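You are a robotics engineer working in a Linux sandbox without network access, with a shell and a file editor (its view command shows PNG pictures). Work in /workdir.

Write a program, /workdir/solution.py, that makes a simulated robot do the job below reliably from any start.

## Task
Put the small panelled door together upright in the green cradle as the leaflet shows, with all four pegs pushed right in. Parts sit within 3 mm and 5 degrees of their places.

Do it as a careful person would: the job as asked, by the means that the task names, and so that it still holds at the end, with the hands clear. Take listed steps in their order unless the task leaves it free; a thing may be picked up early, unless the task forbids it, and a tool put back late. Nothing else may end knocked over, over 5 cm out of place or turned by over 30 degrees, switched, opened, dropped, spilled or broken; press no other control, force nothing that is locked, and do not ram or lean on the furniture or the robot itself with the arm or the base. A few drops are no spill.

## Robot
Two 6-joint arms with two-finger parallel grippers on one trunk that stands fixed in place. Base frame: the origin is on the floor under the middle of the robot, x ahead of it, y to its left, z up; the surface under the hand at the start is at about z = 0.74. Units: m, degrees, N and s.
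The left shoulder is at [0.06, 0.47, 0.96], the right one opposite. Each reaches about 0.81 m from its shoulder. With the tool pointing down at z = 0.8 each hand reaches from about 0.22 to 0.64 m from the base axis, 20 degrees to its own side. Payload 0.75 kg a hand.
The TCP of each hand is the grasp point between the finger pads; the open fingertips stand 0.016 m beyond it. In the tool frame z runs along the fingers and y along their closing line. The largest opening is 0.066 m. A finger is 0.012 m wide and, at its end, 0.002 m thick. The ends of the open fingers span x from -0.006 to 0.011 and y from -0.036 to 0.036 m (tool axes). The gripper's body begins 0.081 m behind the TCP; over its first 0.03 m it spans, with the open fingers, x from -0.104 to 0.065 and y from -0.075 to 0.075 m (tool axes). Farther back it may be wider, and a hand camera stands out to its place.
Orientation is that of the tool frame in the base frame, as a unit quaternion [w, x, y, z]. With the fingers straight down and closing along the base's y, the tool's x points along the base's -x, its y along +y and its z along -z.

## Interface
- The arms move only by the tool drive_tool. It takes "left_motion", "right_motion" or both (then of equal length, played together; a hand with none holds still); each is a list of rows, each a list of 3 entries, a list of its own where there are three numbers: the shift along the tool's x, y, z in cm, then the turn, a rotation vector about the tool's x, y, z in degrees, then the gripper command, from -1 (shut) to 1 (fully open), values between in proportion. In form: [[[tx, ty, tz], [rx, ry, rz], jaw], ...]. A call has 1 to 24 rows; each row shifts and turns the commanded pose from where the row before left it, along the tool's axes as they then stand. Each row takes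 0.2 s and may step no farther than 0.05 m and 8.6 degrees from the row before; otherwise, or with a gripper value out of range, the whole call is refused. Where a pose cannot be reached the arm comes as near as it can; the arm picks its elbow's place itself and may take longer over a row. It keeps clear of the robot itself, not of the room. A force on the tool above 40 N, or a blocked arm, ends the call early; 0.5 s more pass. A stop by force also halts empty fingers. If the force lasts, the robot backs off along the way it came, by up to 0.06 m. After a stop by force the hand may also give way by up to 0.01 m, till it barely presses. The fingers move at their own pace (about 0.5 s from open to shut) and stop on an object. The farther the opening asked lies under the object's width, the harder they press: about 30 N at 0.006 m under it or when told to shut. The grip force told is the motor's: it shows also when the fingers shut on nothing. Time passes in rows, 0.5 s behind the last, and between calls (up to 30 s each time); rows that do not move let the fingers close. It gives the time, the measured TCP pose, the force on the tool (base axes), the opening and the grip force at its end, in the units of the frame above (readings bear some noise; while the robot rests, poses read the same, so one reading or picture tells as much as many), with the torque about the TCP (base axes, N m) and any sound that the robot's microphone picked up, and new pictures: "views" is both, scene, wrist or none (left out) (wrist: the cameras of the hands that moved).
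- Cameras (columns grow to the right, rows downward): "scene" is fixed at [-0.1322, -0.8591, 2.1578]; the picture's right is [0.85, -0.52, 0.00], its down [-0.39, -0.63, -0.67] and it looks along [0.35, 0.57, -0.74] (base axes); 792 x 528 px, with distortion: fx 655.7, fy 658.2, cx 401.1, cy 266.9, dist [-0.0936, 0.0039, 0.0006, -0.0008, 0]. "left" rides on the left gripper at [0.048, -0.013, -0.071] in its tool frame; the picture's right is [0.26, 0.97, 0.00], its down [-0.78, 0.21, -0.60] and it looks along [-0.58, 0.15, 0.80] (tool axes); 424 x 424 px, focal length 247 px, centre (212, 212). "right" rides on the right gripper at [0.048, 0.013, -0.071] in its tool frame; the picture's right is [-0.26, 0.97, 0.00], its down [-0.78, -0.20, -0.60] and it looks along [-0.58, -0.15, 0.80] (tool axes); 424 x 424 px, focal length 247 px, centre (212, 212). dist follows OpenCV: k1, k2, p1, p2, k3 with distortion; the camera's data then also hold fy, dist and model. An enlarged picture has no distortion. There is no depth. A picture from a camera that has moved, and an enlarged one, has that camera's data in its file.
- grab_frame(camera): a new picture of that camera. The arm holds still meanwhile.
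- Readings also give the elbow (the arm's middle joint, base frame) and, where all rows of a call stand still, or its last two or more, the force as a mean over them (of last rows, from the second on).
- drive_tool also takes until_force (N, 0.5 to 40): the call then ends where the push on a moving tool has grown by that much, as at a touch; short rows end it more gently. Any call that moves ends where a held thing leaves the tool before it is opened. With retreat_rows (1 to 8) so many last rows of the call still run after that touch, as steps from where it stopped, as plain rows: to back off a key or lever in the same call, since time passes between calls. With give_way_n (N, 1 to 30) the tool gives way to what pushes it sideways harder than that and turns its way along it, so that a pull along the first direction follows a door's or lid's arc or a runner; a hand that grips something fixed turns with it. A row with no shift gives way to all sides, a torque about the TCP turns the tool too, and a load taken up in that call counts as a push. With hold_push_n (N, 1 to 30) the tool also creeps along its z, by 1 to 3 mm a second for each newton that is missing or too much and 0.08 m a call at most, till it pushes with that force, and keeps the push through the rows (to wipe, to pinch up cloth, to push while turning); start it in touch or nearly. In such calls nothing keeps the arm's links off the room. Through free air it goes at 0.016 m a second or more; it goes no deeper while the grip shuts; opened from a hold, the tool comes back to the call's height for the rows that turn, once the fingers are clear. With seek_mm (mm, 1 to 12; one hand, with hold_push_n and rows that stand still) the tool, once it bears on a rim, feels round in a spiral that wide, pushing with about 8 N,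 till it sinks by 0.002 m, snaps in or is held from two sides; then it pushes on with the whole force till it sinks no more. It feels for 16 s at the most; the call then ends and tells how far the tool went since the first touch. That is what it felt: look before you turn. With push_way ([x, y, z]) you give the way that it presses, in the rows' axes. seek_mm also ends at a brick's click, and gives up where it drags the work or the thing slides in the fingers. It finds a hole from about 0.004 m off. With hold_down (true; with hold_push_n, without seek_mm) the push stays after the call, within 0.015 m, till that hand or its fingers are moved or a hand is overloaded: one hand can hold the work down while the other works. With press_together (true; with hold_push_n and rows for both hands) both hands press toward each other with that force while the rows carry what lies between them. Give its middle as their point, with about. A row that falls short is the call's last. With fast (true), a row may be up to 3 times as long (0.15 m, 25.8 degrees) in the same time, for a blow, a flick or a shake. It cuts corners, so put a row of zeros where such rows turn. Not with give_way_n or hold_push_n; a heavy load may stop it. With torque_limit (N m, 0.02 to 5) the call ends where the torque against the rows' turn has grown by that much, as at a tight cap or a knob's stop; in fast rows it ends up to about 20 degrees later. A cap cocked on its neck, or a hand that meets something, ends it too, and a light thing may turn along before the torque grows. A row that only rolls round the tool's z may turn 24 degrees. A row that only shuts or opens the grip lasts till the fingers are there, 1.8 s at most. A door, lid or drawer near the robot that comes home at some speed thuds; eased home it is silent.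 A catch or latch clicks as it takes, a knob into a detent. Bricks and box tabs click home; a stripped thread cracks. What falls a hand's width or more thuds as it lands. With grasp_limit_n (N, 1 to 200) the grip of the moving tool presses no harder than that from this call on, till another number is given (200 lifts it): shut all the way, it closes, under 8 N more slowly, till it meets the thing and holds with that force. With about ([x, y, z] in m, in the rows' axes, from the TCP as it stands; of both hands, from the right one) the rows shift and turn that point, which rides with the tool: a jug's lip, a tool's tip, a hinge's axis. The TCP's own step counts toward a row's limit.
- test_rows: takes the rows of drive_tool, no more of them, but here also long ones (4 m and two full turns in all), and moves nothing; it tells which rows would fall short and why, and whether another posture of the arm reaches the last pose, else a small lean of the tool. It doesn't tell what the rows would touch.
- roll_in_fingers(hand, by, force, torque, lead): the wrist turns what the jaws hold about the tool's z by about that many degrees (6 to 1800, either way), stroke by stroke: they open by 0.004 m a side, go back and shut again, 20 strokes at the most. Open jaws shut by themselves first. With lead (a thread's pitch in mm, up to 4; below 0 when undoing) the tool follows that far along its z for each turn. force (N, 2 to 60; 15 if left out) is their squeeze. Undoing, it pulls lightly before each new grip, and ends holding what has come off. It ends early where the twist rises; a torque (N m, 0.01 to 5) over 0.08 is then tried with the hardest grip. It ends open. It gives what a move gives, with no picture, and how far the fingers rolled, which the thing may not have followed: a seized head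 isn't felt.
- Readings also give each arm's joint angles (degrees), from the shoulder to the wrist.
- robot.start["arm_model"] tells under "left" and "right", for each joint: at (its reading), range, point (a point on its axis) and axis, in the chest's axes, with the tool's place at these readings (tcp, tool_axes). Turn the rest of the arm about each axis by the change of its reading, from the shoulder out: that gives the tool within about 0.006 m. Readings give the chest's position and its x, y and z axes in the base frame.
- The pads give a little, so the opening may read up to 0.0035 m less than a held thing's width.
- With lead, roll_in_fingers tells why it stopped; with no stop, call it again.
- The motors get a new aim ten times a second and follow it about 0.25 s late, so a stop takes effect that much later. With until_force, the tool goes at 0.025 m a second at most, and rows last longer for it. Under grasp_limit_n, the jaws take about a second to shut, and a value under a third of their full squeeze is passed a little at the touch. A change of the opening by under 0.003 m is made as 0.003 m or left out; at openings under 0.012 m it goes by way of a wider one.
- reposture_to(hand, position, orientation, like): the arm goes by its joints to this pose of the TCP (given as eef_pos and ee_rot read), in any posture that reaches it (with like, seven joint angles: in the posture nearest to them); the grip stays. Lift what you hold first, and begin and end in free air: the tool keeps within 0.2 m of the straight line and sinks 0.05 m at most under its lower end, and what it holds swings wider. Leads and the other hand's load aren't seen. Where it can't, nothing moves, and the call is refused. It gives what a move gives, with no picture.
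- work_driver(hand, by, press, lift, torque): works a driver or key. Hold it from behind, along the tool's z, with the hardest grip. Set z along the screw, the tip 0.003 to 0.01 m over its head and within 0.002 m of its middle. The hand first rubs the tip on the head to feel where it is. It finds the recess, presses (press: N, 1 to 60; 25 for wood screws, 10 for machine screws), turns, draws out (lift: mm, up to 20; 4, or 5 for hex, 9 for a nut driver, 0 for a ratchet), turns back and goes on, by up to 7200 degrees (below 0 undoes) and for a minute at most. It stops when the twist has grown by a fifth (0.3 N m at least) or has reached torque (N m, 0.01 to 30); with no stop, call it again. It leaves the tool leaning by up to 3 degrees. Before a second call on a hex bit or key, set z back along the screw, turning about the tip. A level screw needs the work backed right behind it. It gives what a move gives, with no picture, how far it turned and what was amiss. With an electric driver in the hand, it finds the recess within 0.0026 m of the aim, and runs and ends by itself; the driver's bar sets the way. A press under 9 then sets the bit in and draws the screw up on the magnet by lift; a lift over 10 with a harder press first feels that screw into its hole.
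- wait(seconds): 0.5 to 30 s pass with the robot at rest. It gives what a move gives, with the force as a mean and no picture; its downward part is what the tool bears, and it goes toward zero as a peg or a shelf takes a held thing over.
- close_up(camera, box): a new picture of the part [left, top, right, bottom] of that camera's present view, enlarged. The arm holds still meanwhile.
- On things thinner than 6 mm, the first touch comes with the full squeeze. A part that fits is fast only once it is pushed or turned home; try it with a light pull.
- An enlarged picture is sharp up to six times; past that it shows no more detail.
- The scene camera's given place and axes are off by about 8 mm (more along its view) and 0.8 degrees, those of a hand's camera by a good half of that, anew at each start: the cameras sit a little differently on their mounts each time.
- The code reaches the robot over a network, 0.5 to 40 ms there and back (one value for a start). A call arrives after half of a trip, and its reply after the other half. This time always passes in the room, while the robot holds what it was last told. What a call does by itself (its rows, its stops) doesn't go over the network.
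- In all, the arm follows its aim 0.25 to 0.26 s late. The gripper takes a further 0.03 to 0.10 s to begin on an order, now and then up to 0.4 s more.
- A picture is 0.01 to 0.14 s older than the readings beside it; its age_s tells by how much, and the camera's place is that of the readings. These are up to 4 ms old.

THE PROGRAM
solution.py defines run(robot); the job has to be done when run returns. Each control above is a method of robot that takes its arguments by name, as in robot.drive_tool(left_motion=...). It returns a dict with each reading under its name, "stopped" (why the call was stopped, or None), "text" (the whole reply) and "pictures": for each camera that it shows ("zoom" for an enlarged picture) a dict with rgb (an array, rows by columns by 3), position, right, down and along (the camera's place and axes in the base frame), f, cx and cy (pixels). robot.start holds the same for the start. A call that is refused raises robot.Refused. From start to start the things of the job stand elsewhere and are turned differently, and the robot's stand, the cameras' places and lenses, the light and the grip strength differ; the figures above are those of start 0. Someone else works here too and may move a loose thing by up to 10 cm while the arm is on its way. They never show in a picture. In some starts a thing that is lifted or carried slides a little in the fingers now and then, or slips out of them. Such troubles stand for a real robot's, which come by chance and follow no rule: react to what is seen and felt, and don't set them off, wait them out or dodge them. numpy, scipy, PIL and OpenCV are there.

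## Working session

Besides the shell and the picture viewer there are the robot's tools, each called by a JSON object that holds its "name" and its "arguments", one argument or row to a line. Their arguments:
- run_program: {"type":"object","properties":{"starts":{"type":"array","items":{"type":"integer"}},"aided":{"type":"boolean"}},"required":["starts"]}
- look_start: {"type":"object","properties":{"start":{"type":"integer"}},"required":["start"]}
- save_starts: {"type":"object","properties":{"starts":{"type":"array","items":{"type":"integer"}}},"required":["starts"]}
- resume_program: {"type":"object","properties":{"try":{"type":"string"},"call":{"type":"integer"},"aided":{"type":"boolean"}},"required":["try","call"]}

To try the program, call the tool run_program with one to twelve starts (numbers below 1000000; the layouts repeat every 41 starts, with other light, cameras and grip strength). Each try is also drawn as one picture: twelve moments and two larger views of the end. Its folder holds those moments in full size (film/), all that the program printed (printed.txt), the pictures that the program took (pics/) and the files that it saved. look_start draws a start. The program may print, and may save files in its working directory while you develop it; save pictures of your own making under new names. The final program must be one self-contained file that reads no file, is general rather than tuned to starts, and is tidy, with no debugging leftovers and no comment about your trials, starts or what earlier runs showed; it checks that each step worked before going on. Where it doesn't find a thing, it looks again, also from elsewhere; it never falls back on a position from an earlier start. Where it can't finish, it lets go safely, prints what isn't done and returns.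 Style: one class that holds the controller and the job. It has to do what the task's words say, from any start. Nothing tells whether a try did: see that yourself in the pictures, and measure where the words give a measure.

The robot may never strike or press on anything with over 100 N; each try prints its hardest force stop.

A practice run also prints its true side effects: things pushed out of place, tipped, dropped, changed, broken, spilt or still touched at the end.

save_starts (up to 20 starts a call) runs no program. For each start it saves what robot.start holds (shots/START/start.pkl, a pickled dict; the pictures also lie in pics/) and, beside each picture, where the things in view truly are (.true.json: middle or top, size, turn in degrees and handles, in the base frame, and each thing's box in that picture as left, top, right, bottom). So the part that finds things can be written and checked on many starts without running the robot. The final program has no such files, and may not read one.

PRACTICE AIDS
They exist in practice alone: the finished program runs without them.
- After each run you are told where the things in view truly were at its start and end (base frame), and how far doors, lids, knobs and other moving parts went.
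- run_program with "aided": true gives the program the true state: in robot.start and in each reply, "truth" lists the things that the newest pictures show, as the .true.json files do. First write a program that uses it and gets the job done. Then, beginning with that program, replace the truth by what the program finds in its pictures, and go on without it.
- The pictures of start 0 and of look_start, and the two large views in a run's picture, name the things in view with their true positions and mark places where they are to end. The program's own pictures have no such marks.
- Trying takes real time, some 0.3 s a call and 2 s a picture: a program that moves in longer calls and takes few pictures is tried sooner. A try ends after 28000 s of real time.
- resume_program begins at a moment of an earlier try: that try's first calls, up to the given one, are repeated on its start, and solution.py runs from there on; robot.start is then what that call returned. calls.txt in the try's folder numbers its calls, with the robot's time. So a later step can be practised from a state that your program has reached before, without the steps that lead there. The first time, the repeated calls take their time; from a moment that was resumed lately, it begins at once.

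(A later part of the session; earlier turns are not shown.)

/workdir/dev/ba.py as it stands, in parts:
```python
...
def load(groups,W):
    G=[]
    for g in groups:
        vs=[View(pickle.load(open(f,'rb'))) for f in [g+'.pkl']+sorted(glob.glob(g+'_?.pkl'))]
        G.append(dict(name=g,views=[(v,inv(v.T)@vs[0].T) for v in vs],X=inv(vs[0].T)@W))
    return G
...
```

View /workdir/m.png

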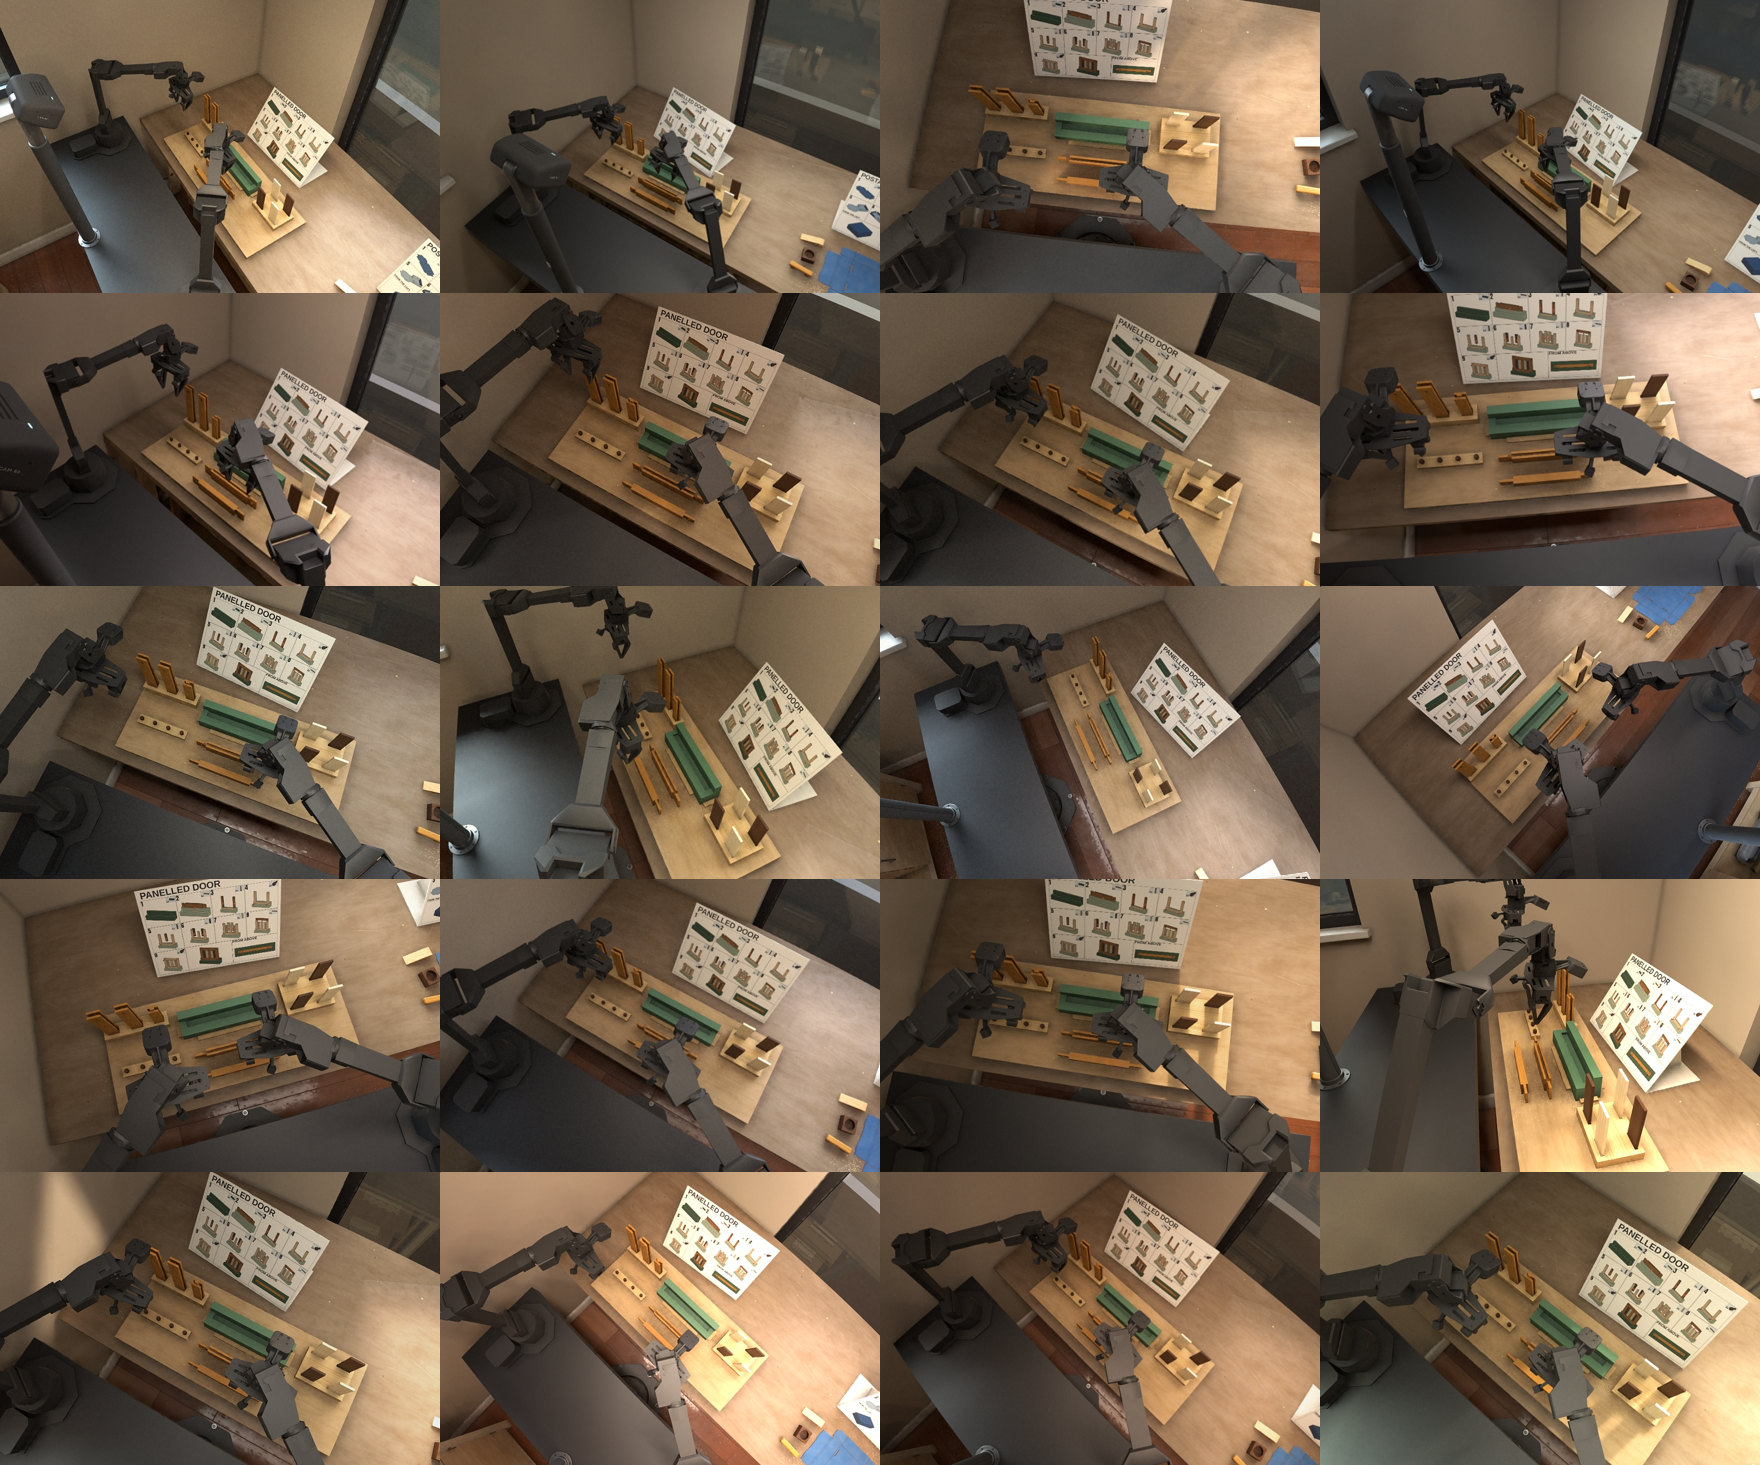

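```bash
cd /workdir; python3 - <<'E'
import pickle,numpy as np,cv2
st=pickle.load(open('shots/0/start.pkl','rb')); p=st['pictures']['scene']
K=np.array([[p['f'],0,p['cx']],[0,p['fy'],p['cy']],[0,0,1]])
def bp(u,v,z):
    x,y=cv2.undistortPoints(np.array([[[u,v]]],float),K,np.array(p['dist'],float))[0,0]
    d=x*np.array(p['right'])+y*np.array(p['down'])+np.array(p['along']); o=np.array(p['position'])
    return ((o+d*(z-o[2])/d[2])*1000-[520,20,759]).round(0)
for n,u,v,z in (('table back-left',466,131,.74),('front-left',253,207,.74),('front',480,527,.74),('leaf bl',446,236,.74),('leaf br',545,333,.74),('leaf tl',493,157,1.0),('leaf tr',601,250,1.0),('board c',551,401,.759),('plat',215,212,.83)): print(n,bp(u,v,z))
print(p.keys()); print(st['text']); print(st['arm_model']['left'])
d=pickle.load(open('runs/005_start0/c_0.pkl','rb')); print(d['rgb'].shape,d['f'],d['cx'],d['cy'],d.keys())
d=pickle.load(open('runs/005_start0/sc_0.pkl','rb')); print(d['rgb'].shape,d['f'],d['cx'],d['cy'],d.keys())
E
head -20 runs/008_start2/calls.txt; python3 --version; nproc
```

```text
table back-left [563. 653. -19.]
front-left [-251.  681.  -19.]
front [-232. -523.  -19.]
leaf bl [201. 250. -19.]
leaf br [ 223. -191.  -19.]
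leaf tl [334. 233. 241.]
leaf tr [ 344. -196.  241.]
board c [  92. -368.   -0.]
plat [-382.  622.   71.]
dict_keys(['position', 'right', 'down', 'along', 'f', 'cx', 'cy', 'fy', 'dist', 'model', 'age_s', 'rgb'])
t: 0.0
left_eef_pos: [0.3704, 0.2769, 1.0732]
left_ee_rot: [-0.009, 0.0, 1.0, 0.006]
left_force: [-0.2, -0.3, 0.2]
left_ft_torque: [-0.05, -0.01, -0.01]
left_grip_width: 0.066
left_grasp_force: 0.0
left_joint angles: [31.9, 2.1, 0.0, 85.0, 0.0, 94.2, 31.8]
left_elbow: [0.1199, 0.4332, 1.2581]
right_eef_pos: [0.343, -0.0807, 1.0327]
right_ee_rot: [-0.006, -0.004, 1.0, -0.008]
right_force: [0.6, -0.3, 0.1]
right_ft_torque: [-0.03, 0.01, 0.04]
right_grip_width: 0.066
right_grasp_force: 0.0
right_joint angles: [53.9, 26.4, 0.0, 57.8, 0.1, 97.0, 53.5]
right_elbow: [0.1701, -0.3191, 1.2021]
chest position: [0.0002, 0.0001, 0.9599]
chest axes: [[1.0, 0.0004, 0.0], [-0.0004, 1.0, 0.0], [0.0, 0.0, 1.0]]
{'at': [31.91, 2.06, 0.0, 85.0, -0.02, 94.19, 31.79], 'range': [[-175.0, 175.0], [-104.0, 70.0], [0.0, 0.0], [2.0, 178.0], [-175.0, 175.0], [-105.0, 126.0], [-175.0, 175.0]], 'point': [[0.06, 0.47, -0.048], [0.06, 0.47, 0.0], [0.06, 0.47, 0.0], [0.1197, 0.4328, 0.2977], [0.2892, 0.3273, 0.3079], [0.374, 0.2745, 0.313], [0.3721, 0.2757, 0.2083]], 'axis': [[0.0, 0.0, -1.0], [0.5285, 0.8489, 0.0], [0.0, 0.0, 0.0], [0.5285, 0.8489, 0.0], [-0.8478, 0.5278, -0.0512], [0.5285, 0.8489, 0.0004], [0.0183, -0.0119, 0.9998]], 'slides': [False, False, False, False, False, False, False], 'tcp': [0.3705, 0.2769, 0.1133], 'tool_axes': [[-0.9998, 0.0011, 0.0175], [0.0013, 0.9999, 0.0118], [-0.0175, 0.0119, -0.9998]]}
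(424, 424, 3) 1163.0 174.3 296.8 dict_keys(['position', 'right', 'down', 'along', 'f', 'cx', 'cy', 'age_s', 'rgb', 'state', 'truth', 'cam', 'cmd'])
(524, 792, 3) 4920.9 253.9 163.6 dict_keys(['position', 'right', 'down', 'along', 'f', 'cx', 'cy', 'age_s', 'rgb', 'state', 'truth', 'cam', 'cmd'])
1 2.6 s drive_tool
2 3.9 s drive_tool
3 6.2 s drive_tool
4 7.2 s drive_tool
5 8.1 s drive_tool
6 8.8 s drive_tool
7 8.8 s grab_frame
8 11.0 s drive_tool
9 11.9 s drive_tool
10 12.9 s drive_tool
11 13.6 s drive_tool
12 13.6 s grab_frame
13 15.9 s drive_tool
14 16.9 s drive_tool
15 17.8 s drive_tool
16 18.5 s drive_tool
17 18.5 s grab_frame
18 21.9 s drive_tool
19 22.8 s drive_tool
20 23.7 s drive_tool
Python 3.13.15
2
```

```bash
mkdir -p /workdir/dev/src; cd /workdir/dev/src; cat > a_geo.py <<'E'
"""Puts the panelled door together in its cradle.

Lengths are in mm, joint angles in degrees and twists in mm and radians. Unless a name says
otherwise, a pose is a 4 x 4 matrix in the frame of the kit's board: the origin lies on the board
under the middle of the cradle, x points away from the robot, y to its left and z up.
"""
import heapq
import itertools
from types import SimpleNamespace as Bag

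import cv2
import numpy as np
from scipy.spatial.transform import Rotation

X, Y, Z = 0, 1, 2


# ---------------------------------------------------------------- poses

def pose_of(rotation, position):
    rotation, position = np.asarray(rotation, float), np.asarray(position, float)
    pose = np.zeros(np.broadcast_shapes(rotation.shape[:-2], position.shape[:-1]) + (4, 4))
    pose[..., :3, :3], pose[..., :3, 3], pose[..., 3, 3] = rotation, position, 1
    return pose


def shift(x=0.0, y=0.0, z=0.0):
    return pose_of(np.eye(3), np.stack(np.broadcast_arrays(x, y, z), -1))


def turn(axis, degrees):
    angle = np.radians(degrees)
    pose = np.tile(np.eye(4), np.shape(angle) + (1, 1))
    i, j = (axis + 1) % 3, (axis + 2) % 3
    pose[..., i, i] = pose[..., j, j] = np.cos(angle)
    pose[..., j, i], pose[..., i, j] = np.sin(angle), -np.sin(angle)
    return pose


def inv(pose):
    back = np.swapaxes(pose[..., :3, :3], -1, -2)
    return pose_of(back, -(back @ pose[..., :3, 3:])[..., 0])


def apply(pose, points):
    """Moves points (..., 3); a stack of poses gives a stack of results."""
    points = np.asarray(points, float)
    moved = points.reshape(-1, 3) @ np.swapaxes(pose[..., :3, :3], -1, -2) + pose[..., None, :3, 3]
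    return moved.reshape(pose.shape[:-2] + points.shape)


def motion(twist):
    twist = np.asarray(twist, float)
    rotation = Rotation.from_rotvec(twist[..., 3:].reshape(-1, 3)).as_matrix()
    return pose_of(rotation.reshape(twist.shape[:-1] + (3, 3)), twist[..., :3])


def twist_of(pose):
    vector = Rotation.from_matrix(pose[..., :3, :3].reshape(-1, 3, 3)).as_rotvec()
    return np.concatenate([pose[..., :3, 3], vector.reshape(pose.shape[:-2] + (3,))], -1)


def six(mm, degrees):
    """A twist from lengths and angles, each given as one number or as three."""
    return np.concatenate([np.broadcast_to(mm, 3), np.radians(np.broadcast_to(degrees, 3))])


def adjoint(pose):
    """Carries a twist from the frame of the pose to the frame in which the pose is given."""
    rotation = pose[:3, :3]
    return np.block([[rotation, np.cross(pose[:3, 3], rotation.T).T], [np.zeros((3, 3)), rotation]])


def norm(vectors):
    return np.linalg.norm(vectors, axis=-1)


def unit(vectors):
    return vectors / (norm(vectors)[..., None] + 1e-12)


def grid(*axes):
    return np.array(list(itertools.product(*axes)), float).T


# ---------------------------------------------------------------- convex blocks of eight corners

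def box(x0, x1, y0, y1, z0, z1):
    return grid((x0, x1), (y0, y1), (z0, z1)).T


def face_normals(blocks):
    a, b, c, d = np.array([[0, 1, 3, 2], [4, 5, 7, 6], [0, 1, 5, 4], [2, 3, 7, 6], [0, 2, 6, 4], [1, 3, 7, 5]]).T
    normals = unit(np.cross(blocks[:, c] - blocks[:, a], blocks[:, d] - blocks[:, b]))
    outward = (blocks[:, a] + blocks[:, c]) / 2 - blocks.mean(1, keepdims=True)
    return normals * np.sign((normals * outward).sum(-1, keepdims=True))


def separation(first, second):
    """The distance between paired blocks along their best separating axis; below 0 they overlap."""
    edges = [blocks[:, [1, 3, 5, 7, 2, 4]] - blocks[:, [0, 2, 4, 6, 0, 0]] for blocks in (first, second)]
    crossed = np.cross(edges[0][:, :, None], edges[1][:, None]).reshape(-1, 36, 3) + 1e-6
    axes = np.concatenate([face_normals(first), face_normals(second), unit(crossed)], 1).transpose(0, 2, 1)
    a, b = first @ axes, second @ axes
    return np.maximum(a.min(1) - b.max(1), b.min(1) - a.max(1)).max(1)


def clearance(moving, fixed, enough):
    """For each set of moving blocks (n, m, 8, 3), the gap to the fixed ones, up to enough."""
    low, high = moving.min(2)[:, :, None], moving.max(2)[:, :, None]
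    rough = np.maximum(low - fixed.max(1), fixed.min(1) - high).max(-1)
    gaps = np.full(len(moving), float(enough))
    n, m, k = np.nonzero(rough < enough)
    for start in range(0, len(n), 4000):
        some = slice(start, start + 4000)
        np.minimum.at(gaps, n[some], separation(moving[n[some], m[some]], fixed[k[some]]))
    return gaps


def hidden(eye, points, blocks, grown=-0.03):
    """Tells for each point whether a block stands between it and the eye."""
    result = np.zeros(len(points), bool)
    rays = (points - eye).astype(np.float32)
    centres = blocks.mean(1) - eye
    radii = norm(blocks - blocks.mean(1, keepdims=True)).max(1) + abs(grown)
    along = unit(rays) @ centres.T
    ray, block = np.nonzero((norm(centres) ** 2 - along ** 2 < radii ** 2) & (along > -radii))
    normals = face_normals(blocks)
    room = ((blocks - eye) @ normals.transpose(0, 2, 1)).max(1) + grown
    slope = np.einsum('nfi,ni->nf', normals[block], rays[ray]) + 1e-9
    reach = room[block] / slope
    enter = np.where(slope < 0, reach, 0).max(1, initial=0)
    leave = np.where(slope > 0, reach, 1).min(1, initial=1)
    result[ray[enter < leave]] = True
    return result


# ---------------------------------------------------------------- the arms

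UPPER_ARM, FOREARM, HAND, CRANK = 305.9, 300.0, 199.7, 11.31
JOINT_LOW = np.array([-120, -70, CRANK + 13, -168, 12, -170])
JOINT_HIGH = np.array([120, 67, 150, 168, 116, 170])
JOINT_LEVER = np.array([11.0, 11.0, 8.0, 4.0, 4.0, 2.5])
FULL_OPENING = 66.0
FINGERTIP = np.array([2.5, 0.0, 16.0])


def links(q):
    """The frames after each of the six joints, from the shoulder; the last one is the tool's."""
    q = np.moveaxis(np.asarray(q, float), -1, 0)
    steps = [turn(Z, q[0]), turn(Y, q[1] + CRANK), shift(z=UPPER_ARM) @ turn(Y, q[2] - CRANK),
             shift(z=FOREARM) @ turn(Z, q[3]), turn(Y, q[4]), turn(Z, q[5]) @ shift(z=HAND)]
    return np.stack(list(itertools.accumulate(steps, np.matmul)), -3)


def forward(q):
    return links(q)[..., 5, :, :]


def inverse(tool):
    """The joint angles for tool poses given from the shoulder; out of reach the elbow is straight."""
    wrist = tool[..., :3, 3] - HAND * tool[..., :3, 2]
    bend = np.arccos(np.clip((norm(wrist) ** 2 - UPPER_ARM ** 2 - FOREARM ** 2) / (2 * UPPER_ARM * FOREARM), -1, 1))
    lean = (np.arctan2(norm(wrist[..., :2]), wrist[..., 2])
            - np.arctan2(FOREARM * np.sin(bend), UPPER_ARM + FOREARM * np.cos(bend)))
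    waist = np.arctan2(wrist[..., 1], wrist[..., 0])
    rest = inv(turn(Z, np.degrees(waist)) @ turn(Y, np.degrees(lean + bend))) @ tool
    q = [waist, lean, bend, np.arctan2(rest[..., 1, 2], rest[..., 0, 2]),
         np.arccos(np.clip(rest[..., 2, 2], -1, 1)), np.arctan2(rest[..., 2, 1], -rest[..., 2, 0])]
    return np.degrees(np.stack(q, -1)) + [0, -CRANK, CRANK, 0, 0, 0]


def jacobian(q, point=None):
    """The twist of a point of the hand (by default the TCP) per degree of each joint."""
    frames = links(q)
    axes = np.stack([frames[..., joint, :3, axis] for joint, axis in enumerate((Z, Y, Y, Z, Y, Z))], -2)
    place = apply(frames[..., 5, :, :], np.zeros(3) if point is None else point)
    speeds = np.cross(axes, place[..., None, :] - frames[..., :3, 3])
    return np.radians(np.swapaxes(np.concatenate([speeds, axes], -1), -1, -2))


def gravity(q, load=0.0):
    """The torques in N m that the links' weights and a load in kg put on the joints."""
    hand = -9.81e-3 * np.degrees(0.65 * jacobian(q, [-10, 0, -100]) + load * jacobian(q))[..., Z, :]
    upper, fore = np.sin(np.radians(q[..., 1] + CRANK)), np.sin(np.radians(q[..., 1] + q[..., 2]))
    hand[..., 1] += 3.8 * upper + 1.32 * fore
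    hand[..., 2] += 1.32 * fore
    return hand


def hand_blocks(side, opening):
    """The hand in its tool frame: the two fingers first, then the body and the camera."""
    finger = np.array([[-26, 3, -50], [-2.5, 0, 16.3], [-15, 30, -50], [-2.5, 2, 16.3],
                       [31, 3, -50], [7.5, 0, 16.3], [21, 30, -50], [7.5, 2, 16.3]]) + [0, opening / 2, 0]
    root, lens = box(-26, 31, opening / 2 - 8, opening / 2 + 30, -72, -50), -13 * side
    return np.array([finger, finger * [1, -1, 1], root, root * [1, -1, 1],
                     box(-22, 22, -76, 76, -101, -70), box(-34, 34, -76, 76, -102, -88),
                     box(-31, 31, -31, 31, -228, -100), box(-106, -54, -24, 24, -145, -104),
                     box(-56, -28, -22, 22, -139, -118), box(36, 68, lens - 25, lens + 25, -112, -64)])


def camera_mount(side):
    axes = np.array([[0.256 * side, 0.9666, 0], [-0.776, 0.205 * side, -0.5965], [-0.5765, 0.1535 * side, 0.8026]])
    return pose_of(Rotation.from_matrix(axes.T).as_matrix(), [48, -13 * side, -71])


E
cat > b_kit.py <<'E'
# ---------------------------------------------------------------- the kit

def ring(centre, axis, radius):
    angles = np.linspace(0, 2 * np.pi, 17)
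    points = np.tile(np.array(centre, float), (17, 1))
    points[:, (axis + 1) % 3] += radius * np.cos(angles)
    points[:, (axis + 2) % 3] += radius * np.sin(angles)
    return np.stack([points[:-1], points[1:]], 1)


def joinery(boxes, cuts=(), holes=(), hull=None, doubt=0.06):
    """A shape made of boxes less cuts: its edges, its solid blocks and a simpler hull."""
    boxes, cuts = (np.array(item, float).reshape(-1, 3, 2) for item in (boxes, cuts))
    ticks = [np.unique(np.concatenate([boxes, cuts])[:, axis]) for axis in range(3)]
    middles = np.stack(np.meshgrid(*[(t[1:] + t[:-1]) / 2 for t in ticks], indexing='ij'), -1)[..., None, :]
    in_box, in_cut = (((middles > b[:, :, 0]) & (middles < b[:, :, 1])).all(-1).any(-1) for b in (boxes, cuts))
    solid = in_box & ~in_cut
    edges = [edge for centre in holes for edge in ring(centre, X, HOLE_RADIUS)]
    for axis in range(3):
        i, j = (axis + 1) % 3, (axis + 2) % 3
        cells = np.pad(solid.transpose(i, j, axis), 1).astype(int)
        around = cells[1:, 1:] + cells[1:, :-1] + cells[:-1, 1:] + cells[:-1, :-1]
        for count in (1, 3):
            change = np.diff((around == count).astype(int), axis=2)
            for (a, b, start), (_, _, end) in zip(np.argwhere(change == 1), np.argwhere(change == -1)):
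                edge = np.zeros((2, 3))
                edge[:, i], edge[:, j], edge[:, axis] = ticks[i][a], ticks[j][b], ticks[axis][[start, end]]
                edges.append(edge)
    blocks, uncovered = [], solid.copy()
    for low in np.argwhere(solid):
        if uncovered[tuple(low)]:
            high = low + 1
            for axis in (Z, Y, X):
                while (high[axis] < solid.shape[axis]
                       and solid[tuple(map(slice, low, high + np.eye(3, dtype=int)[axis]))].all()):
                    high[axis] += 1
            uncovered[tuple(map(slice, low, high))] = False
            blocks.append(box(*[ticks[axis][end[axis]] for axis in range(3) for end in (low, high)]))
    return Bag(edges=np.array(edges), blocks=np.array(blocks), rods=(), doubt=doubt,
               hull=np.array([box(*item.ravel()) for item in (boxes if hull is None else np.array(hull))]))


def turned(rods, rings):
    """A shape turned about z: rods are (from, to, radius) and rings are (height, radius)."""
    cores = np.array([box(-0.9 * r, 0.9 * r, -0.37 * r, 0.37 * r, low, high) for low, high, r in rods])
    return Bag(edges=np.concatenate([ring((0, 0, z), Z, r) for z, r in rings]), rods=rods, doubt=0.1,
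               blocks=apply(turn(Z, np.arange(0, 180, 45)), cores).reshape(-1, 8, 3),
               hull=np.array([box(-r, r, -r, r, low, high) for low, high, r in rods]))


def rail(height, groove):
    return joinery([(-10, 10, -88.6, 88.6, 0, height), (-3.45, 3.45, -125, 125, 0, height)],
                   [(-3.85, 3.85, -98, 98, *groove)],
                   [(x, y, height / 2) for x in (-3.45, 3.45) for y in (-HOLE_Y, HOLE_Y)])


HOLE_Y, HOLE_RADIUS = 107.0, 4.85
SHAPES = {
    'board': joinery([(-210, 109.5, -389.5, 389.5, -18, 0), (17, 63, 177, 381, 0, 34.6), (-46, 66, -350, -190, 0, 24.5),
                      (-105.4, -75, 169.4, 351, 0, 15.8), (-49.7, -35.5, -102, 102, 0, 8),
                      (-25, 25, 145.5, 160, 0, 8), (-25, 25, -160, -145.5, 0, 8)], doubt=0.3),
    'cradle': joinery([(-35, 35, -145, 145, 0, 45), (10.45, 35, -145, 145, 0, 75)],
                      [(-10.45, 10.45, -125.5, 125.5, 36, 80)]),
    'bottom rail': rail(44, (35, 45)),
    'top rail': rail(36, (-1, 9)),
    'stile': joinery([(-10, 10, -17.9, 17.9, 0, 209.9)],
                     [(-3.85, 3.85, -20, 20, 173.5, 211), (-3.85, 3.85, -20, 20, -1, 44.5),
                      (-3.85, 3.85, -20, -8.9, -1, 211), (-3.85, 3.85, 8.9, 20, -1, 211)],
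                     [(x, 0, z) for x in (-10, 10) for z in (22, 192)]),
    'muntin': joinery([(-10, -3.85, -15, 15, 8.4, 137.4), (3.85, 10, -15, 15, 8.4, 137.4), (-3.5, 3.5, -6, 6, 0, 145.8),
                       (-3.85, 3.85, -6, 6, 8.4, 137.4)], hull=[(-10, 10, -15, 15, 8.4, 137.4), (-3.5, 3.5, -6, 6, 0, 145.8)]),
    'panel': joinery([(-3.2, 3.2, -22.35, 22.35, 0, 145.9)], doubt=0.15),
    'peg': turned([(1, 16, 4.5), (16, 29.5, 7)], [(1, 4.5), (16, 7), (29.5, 7)]),
}
KIT_PLACES = [('cradle', 0, 0), ('bottom rail', -100, 0), ('top rail', -165, 0), ('stile', 40, 350), ('stile', 40, 275),
              ('muntin', 40, 205), *[('panel', x, y) for x in (-30, 50) for y in (-225, -315)],
              *[('peg', -90, y) for y in (335, 285, 235, 185)]]
ROOM = np.array([box(-270, 600, -1500, 700, -200, -19), box(-900, 600, 625, 900, -200, 900),
                 box(185, 400, -260, 300, -19, 290), box(-270, 600, -1500, -560, -19, 50)])


E
cat > c_vis.py <<'E'
# ---------------------------------------------------------------- pictures

def view_of(picture):
    """A picture without distortion, its logarithm, and the camera's reported pose in the base frame."""
    rgb, f = picture['rgb'], picture['f']
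    centre = np.array([picture['cx'], picture['cy']]) - 0.5
    if picture.get('dist') is not None:
        given, wanted = (np.array([[f, 0, centre[0]], [0, fy, centre[1]], [0, 0, 1]]) for fy in (picture['fy'], f))
        rgb = cv2.undistort(rgb, given, np.array(picture['dist'], float), None, wanted)
    axes = Rotation.from_matrix(np.array([picture['right'], picture['down'], picture['along']]).T).as_matrix()
    return Bag(rgb=rgb, image=cv2.GaussianBlur(np.log(rgb.astype(np.float32) + 20), (0, 0), 0.7), f=f, centre=centre,
               size=np.array(rgb.shape[1::-1]), reported=pose_of(axes, np.array(picture['position']) * 1000), maps={})


def project(view, points):
    """The pixels of points given in the camera's frame."""
    return view.centre + view.f * points[..., :2] / np.maximum(points[..., 2:], 1e-3)


def image_normals(points, directions):
    along = unit(directions[..., :2] * points[..., 2:] - points[..., :2] * directions[..., 2:])
    return np.stack([-along[..., 1], along[..., 0]], -1)


def outline(view, shape, pose, step):
    """Points every step pixels along a shape's edges, for its pose in the camera's frame.

    Gives them with their directions in the shape's own frame, and the number of each one's edge.
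    """
    edges, eye = [shape.edges], inv(pose)[:3, 3]
    for low, high, radius in shape.rods:
        side = radius * unit(np.array([-eye[1], eye[0], 0]))
        edges.append([[sign * side + [0, 0, z] for z in (low, high)] for sign in (1, -1)])
    edges = np.concatenate(edges)
    seen = apply(pose, edges)
    first, last = np.zeros(len(edges)), np.ones(len(edges))
    for border in ([view.f, 0, view.centre[0] - 3], [-view.f, 0, view.size[0] - 4 - view.centre[0]],
                   [0, view.f, view.centre[1] - 3], [0, -view.f, view.size[1] - 4 - view.centre[1]]):
        a, b = (seen @ border).T
        cross = a / np.where(a == b, 1e-9, a - b)
        first = np.where(a < 0, np.maximum(first, np.where(b < 0, 2, cross)), first)
        last = np.where((b < 0) & (a >= 0), np.minimum(last, cross), last)
    start, end = (seen[:, 0] + t[:, None] * (seen[:, 1] - seen[:, 0]) for t in (first, last))
    length = norm(project(view, start) - project(view, end)) * (last > first)
    counts = (length / step + np.arange(len(edges)) * 0.618 % 0.9).astype(int)
    number = np.repeat(np.arange(len(edges)), counts)
    share = (np.arange(len(number)) - (np.cumsum(counts) - counts)[number] + 0.5) / counts[number]
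    share = share * start[number, 2] / (share * start[number, 2] + (1 - share) * end[number, 2])
    directions = edges[number, 1] - edges[number, 0]
    share = first[number] + share * (last - first)[number]
    return edges[number, 0] + share[:, None] * directions, unit(directions), number


def find_edges(view, pixels, normals, radii):
    """How far along its normal the likeliest edge lies from each pixel, and whether there is one."""
    reach = int(np.ceil(radii.max()))
    steps = np.arange(-reach - 2, reach + 3)
    line = pixels[:, None] + steps[:, None] * normals[:, None]
    colour = 0
    for aside in range(-2, 3):
        spots = (line + aside * normals[:, None, ::-1] * [1, -1]).astype(np.float32)
        colour = colour + cv2.remap(view.image, spots[..., 0], spots[..., 1], cv2.INTER_LINEAR,
                                    borderMode=cv2.BORDER_REPLICATE)
    slope = norm(colour[:, 2:] - colour[:, :-2]) / 10
    before, here, after, steps = slope[:, :-2], slope[:, 1:-1], slope[:, 2:], steps[2:-2]
    peaks = (here >= before) & (here > after) & (here > 0.02) & (abs(steps) <= radii[:, None] + 0.5)
    merit = peaks * np.sqrt(np.minimum(here, 0.3)) * np.exp(-0.5 * (steps / (0.6 * radii[:, None])) ** 2)
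    best = (np.arange(len(merit)), merit.argmax(1))
    between = 0.5 * (before[best] - after[best]) / np.minimum(before[best] - 2 * here[best] + after[best], -1e-9)
    return steps[best[1]] + between, merit[best] > 0


def edge_maps(view, blur):
    """For eight directions, how much more of an edge there is near each pixel than is usual around it."""
    if blur not in view.maps:
        dx, dy = (cv2.Sobel(view.image, cv2.CV_32F, *order) / 8 for order in ((1, 0), (0, 1)))
        slopes = [norm(dx * np.cos(a) + dy * np.sin(a)).astype(np.float32) for a in np.arange(8) * np.pi / 8]
        maps = []
        for k, slope in enumerate(slopes):
            edge = np.clip(slope - slopes[k - 4] - 0.005, 0, 0.06) / 0.06
            edge = cv2.GaussianBlur(cv2.dilate(edge, np.ones((2 * int(blur / 2) + 1,) * 2)), (0, 0), blur * 0.7)
            maps.append(np.pad(edge - 0.5 * cv2.blur(edge, (31, 31)), 1))
        view.maps[blur] = np.array(maps)
    return view.maps[blur]


def match(view, points, directions, poses, blur):
    """How well edge points fit the picture for each of many poses in the camera's frame."""
    maps, scores = edge_maps(view, blur), []
    points, directions = points.astype(np.float32), directions.astype(np.float32)
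    for some in np.array_split(poses.astype(np.float32), 1 + len(poses) * len(points) // 300000):
        axes = some[:, :3, :3].transpose(0, 2, 1)
        seen, ahead = points @ axes + some[:, None, :3, 3], directions @ axes
        along = ahead[..., :2] * seen[..., 2:] - seen[..., :2] * ahead[..., 2:]
        way = np.rint(np.arctan2(along[..., 0], -along[..., 1]) * 8 / np.pi).astype(int) % 8
        pixels = np.clip(project(view, seen) + 1.5, 0, view.size + 1).astype(int)
        scores.append(maps[way, pixels[..., 1], pixels[..., 0]].mean(1))
    return np.concatenate(scores)


def hunt(view, points, directions, place, spread, random, count=3000):
    """The twist, of about the covariance spread, at which place(twists) makes the edge points fit best."""
    keep = random.permutation(len(points))[:250]
    points, directions, root = points[keep], directions[keep], np.linalg.cholesky(spread)
    draws = random.normal(size=(count, 6)) * random.uniform(0.3, 1.5, (count, 1))
    moved = project(view, apply(place(draws[:100] @ root.T), points)) - project(view, apply(place(np.zeros(6)), points))
    pixels = np.median(norm(moved)) + 0.5
    for blur in [b for b in (8, 4) if b < pixels / 2.5] + [2, 1]:
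        scores = match(view, points, directions, place(draws @ root.T), blur) - 0.001 * norm(draws) ** 2
        best = draws[np.argsort(-scores)[:40]]
        scatter = random.normal(size=(40, count // 60, 6)) * min(0.5, 0.8 * blur / pixels)
        draws = np.concatenate([best, (best[:, None] + scatter).reshape(-1, 6)])
    return best[0] @ root.T


E
```

```text
(no output)
```

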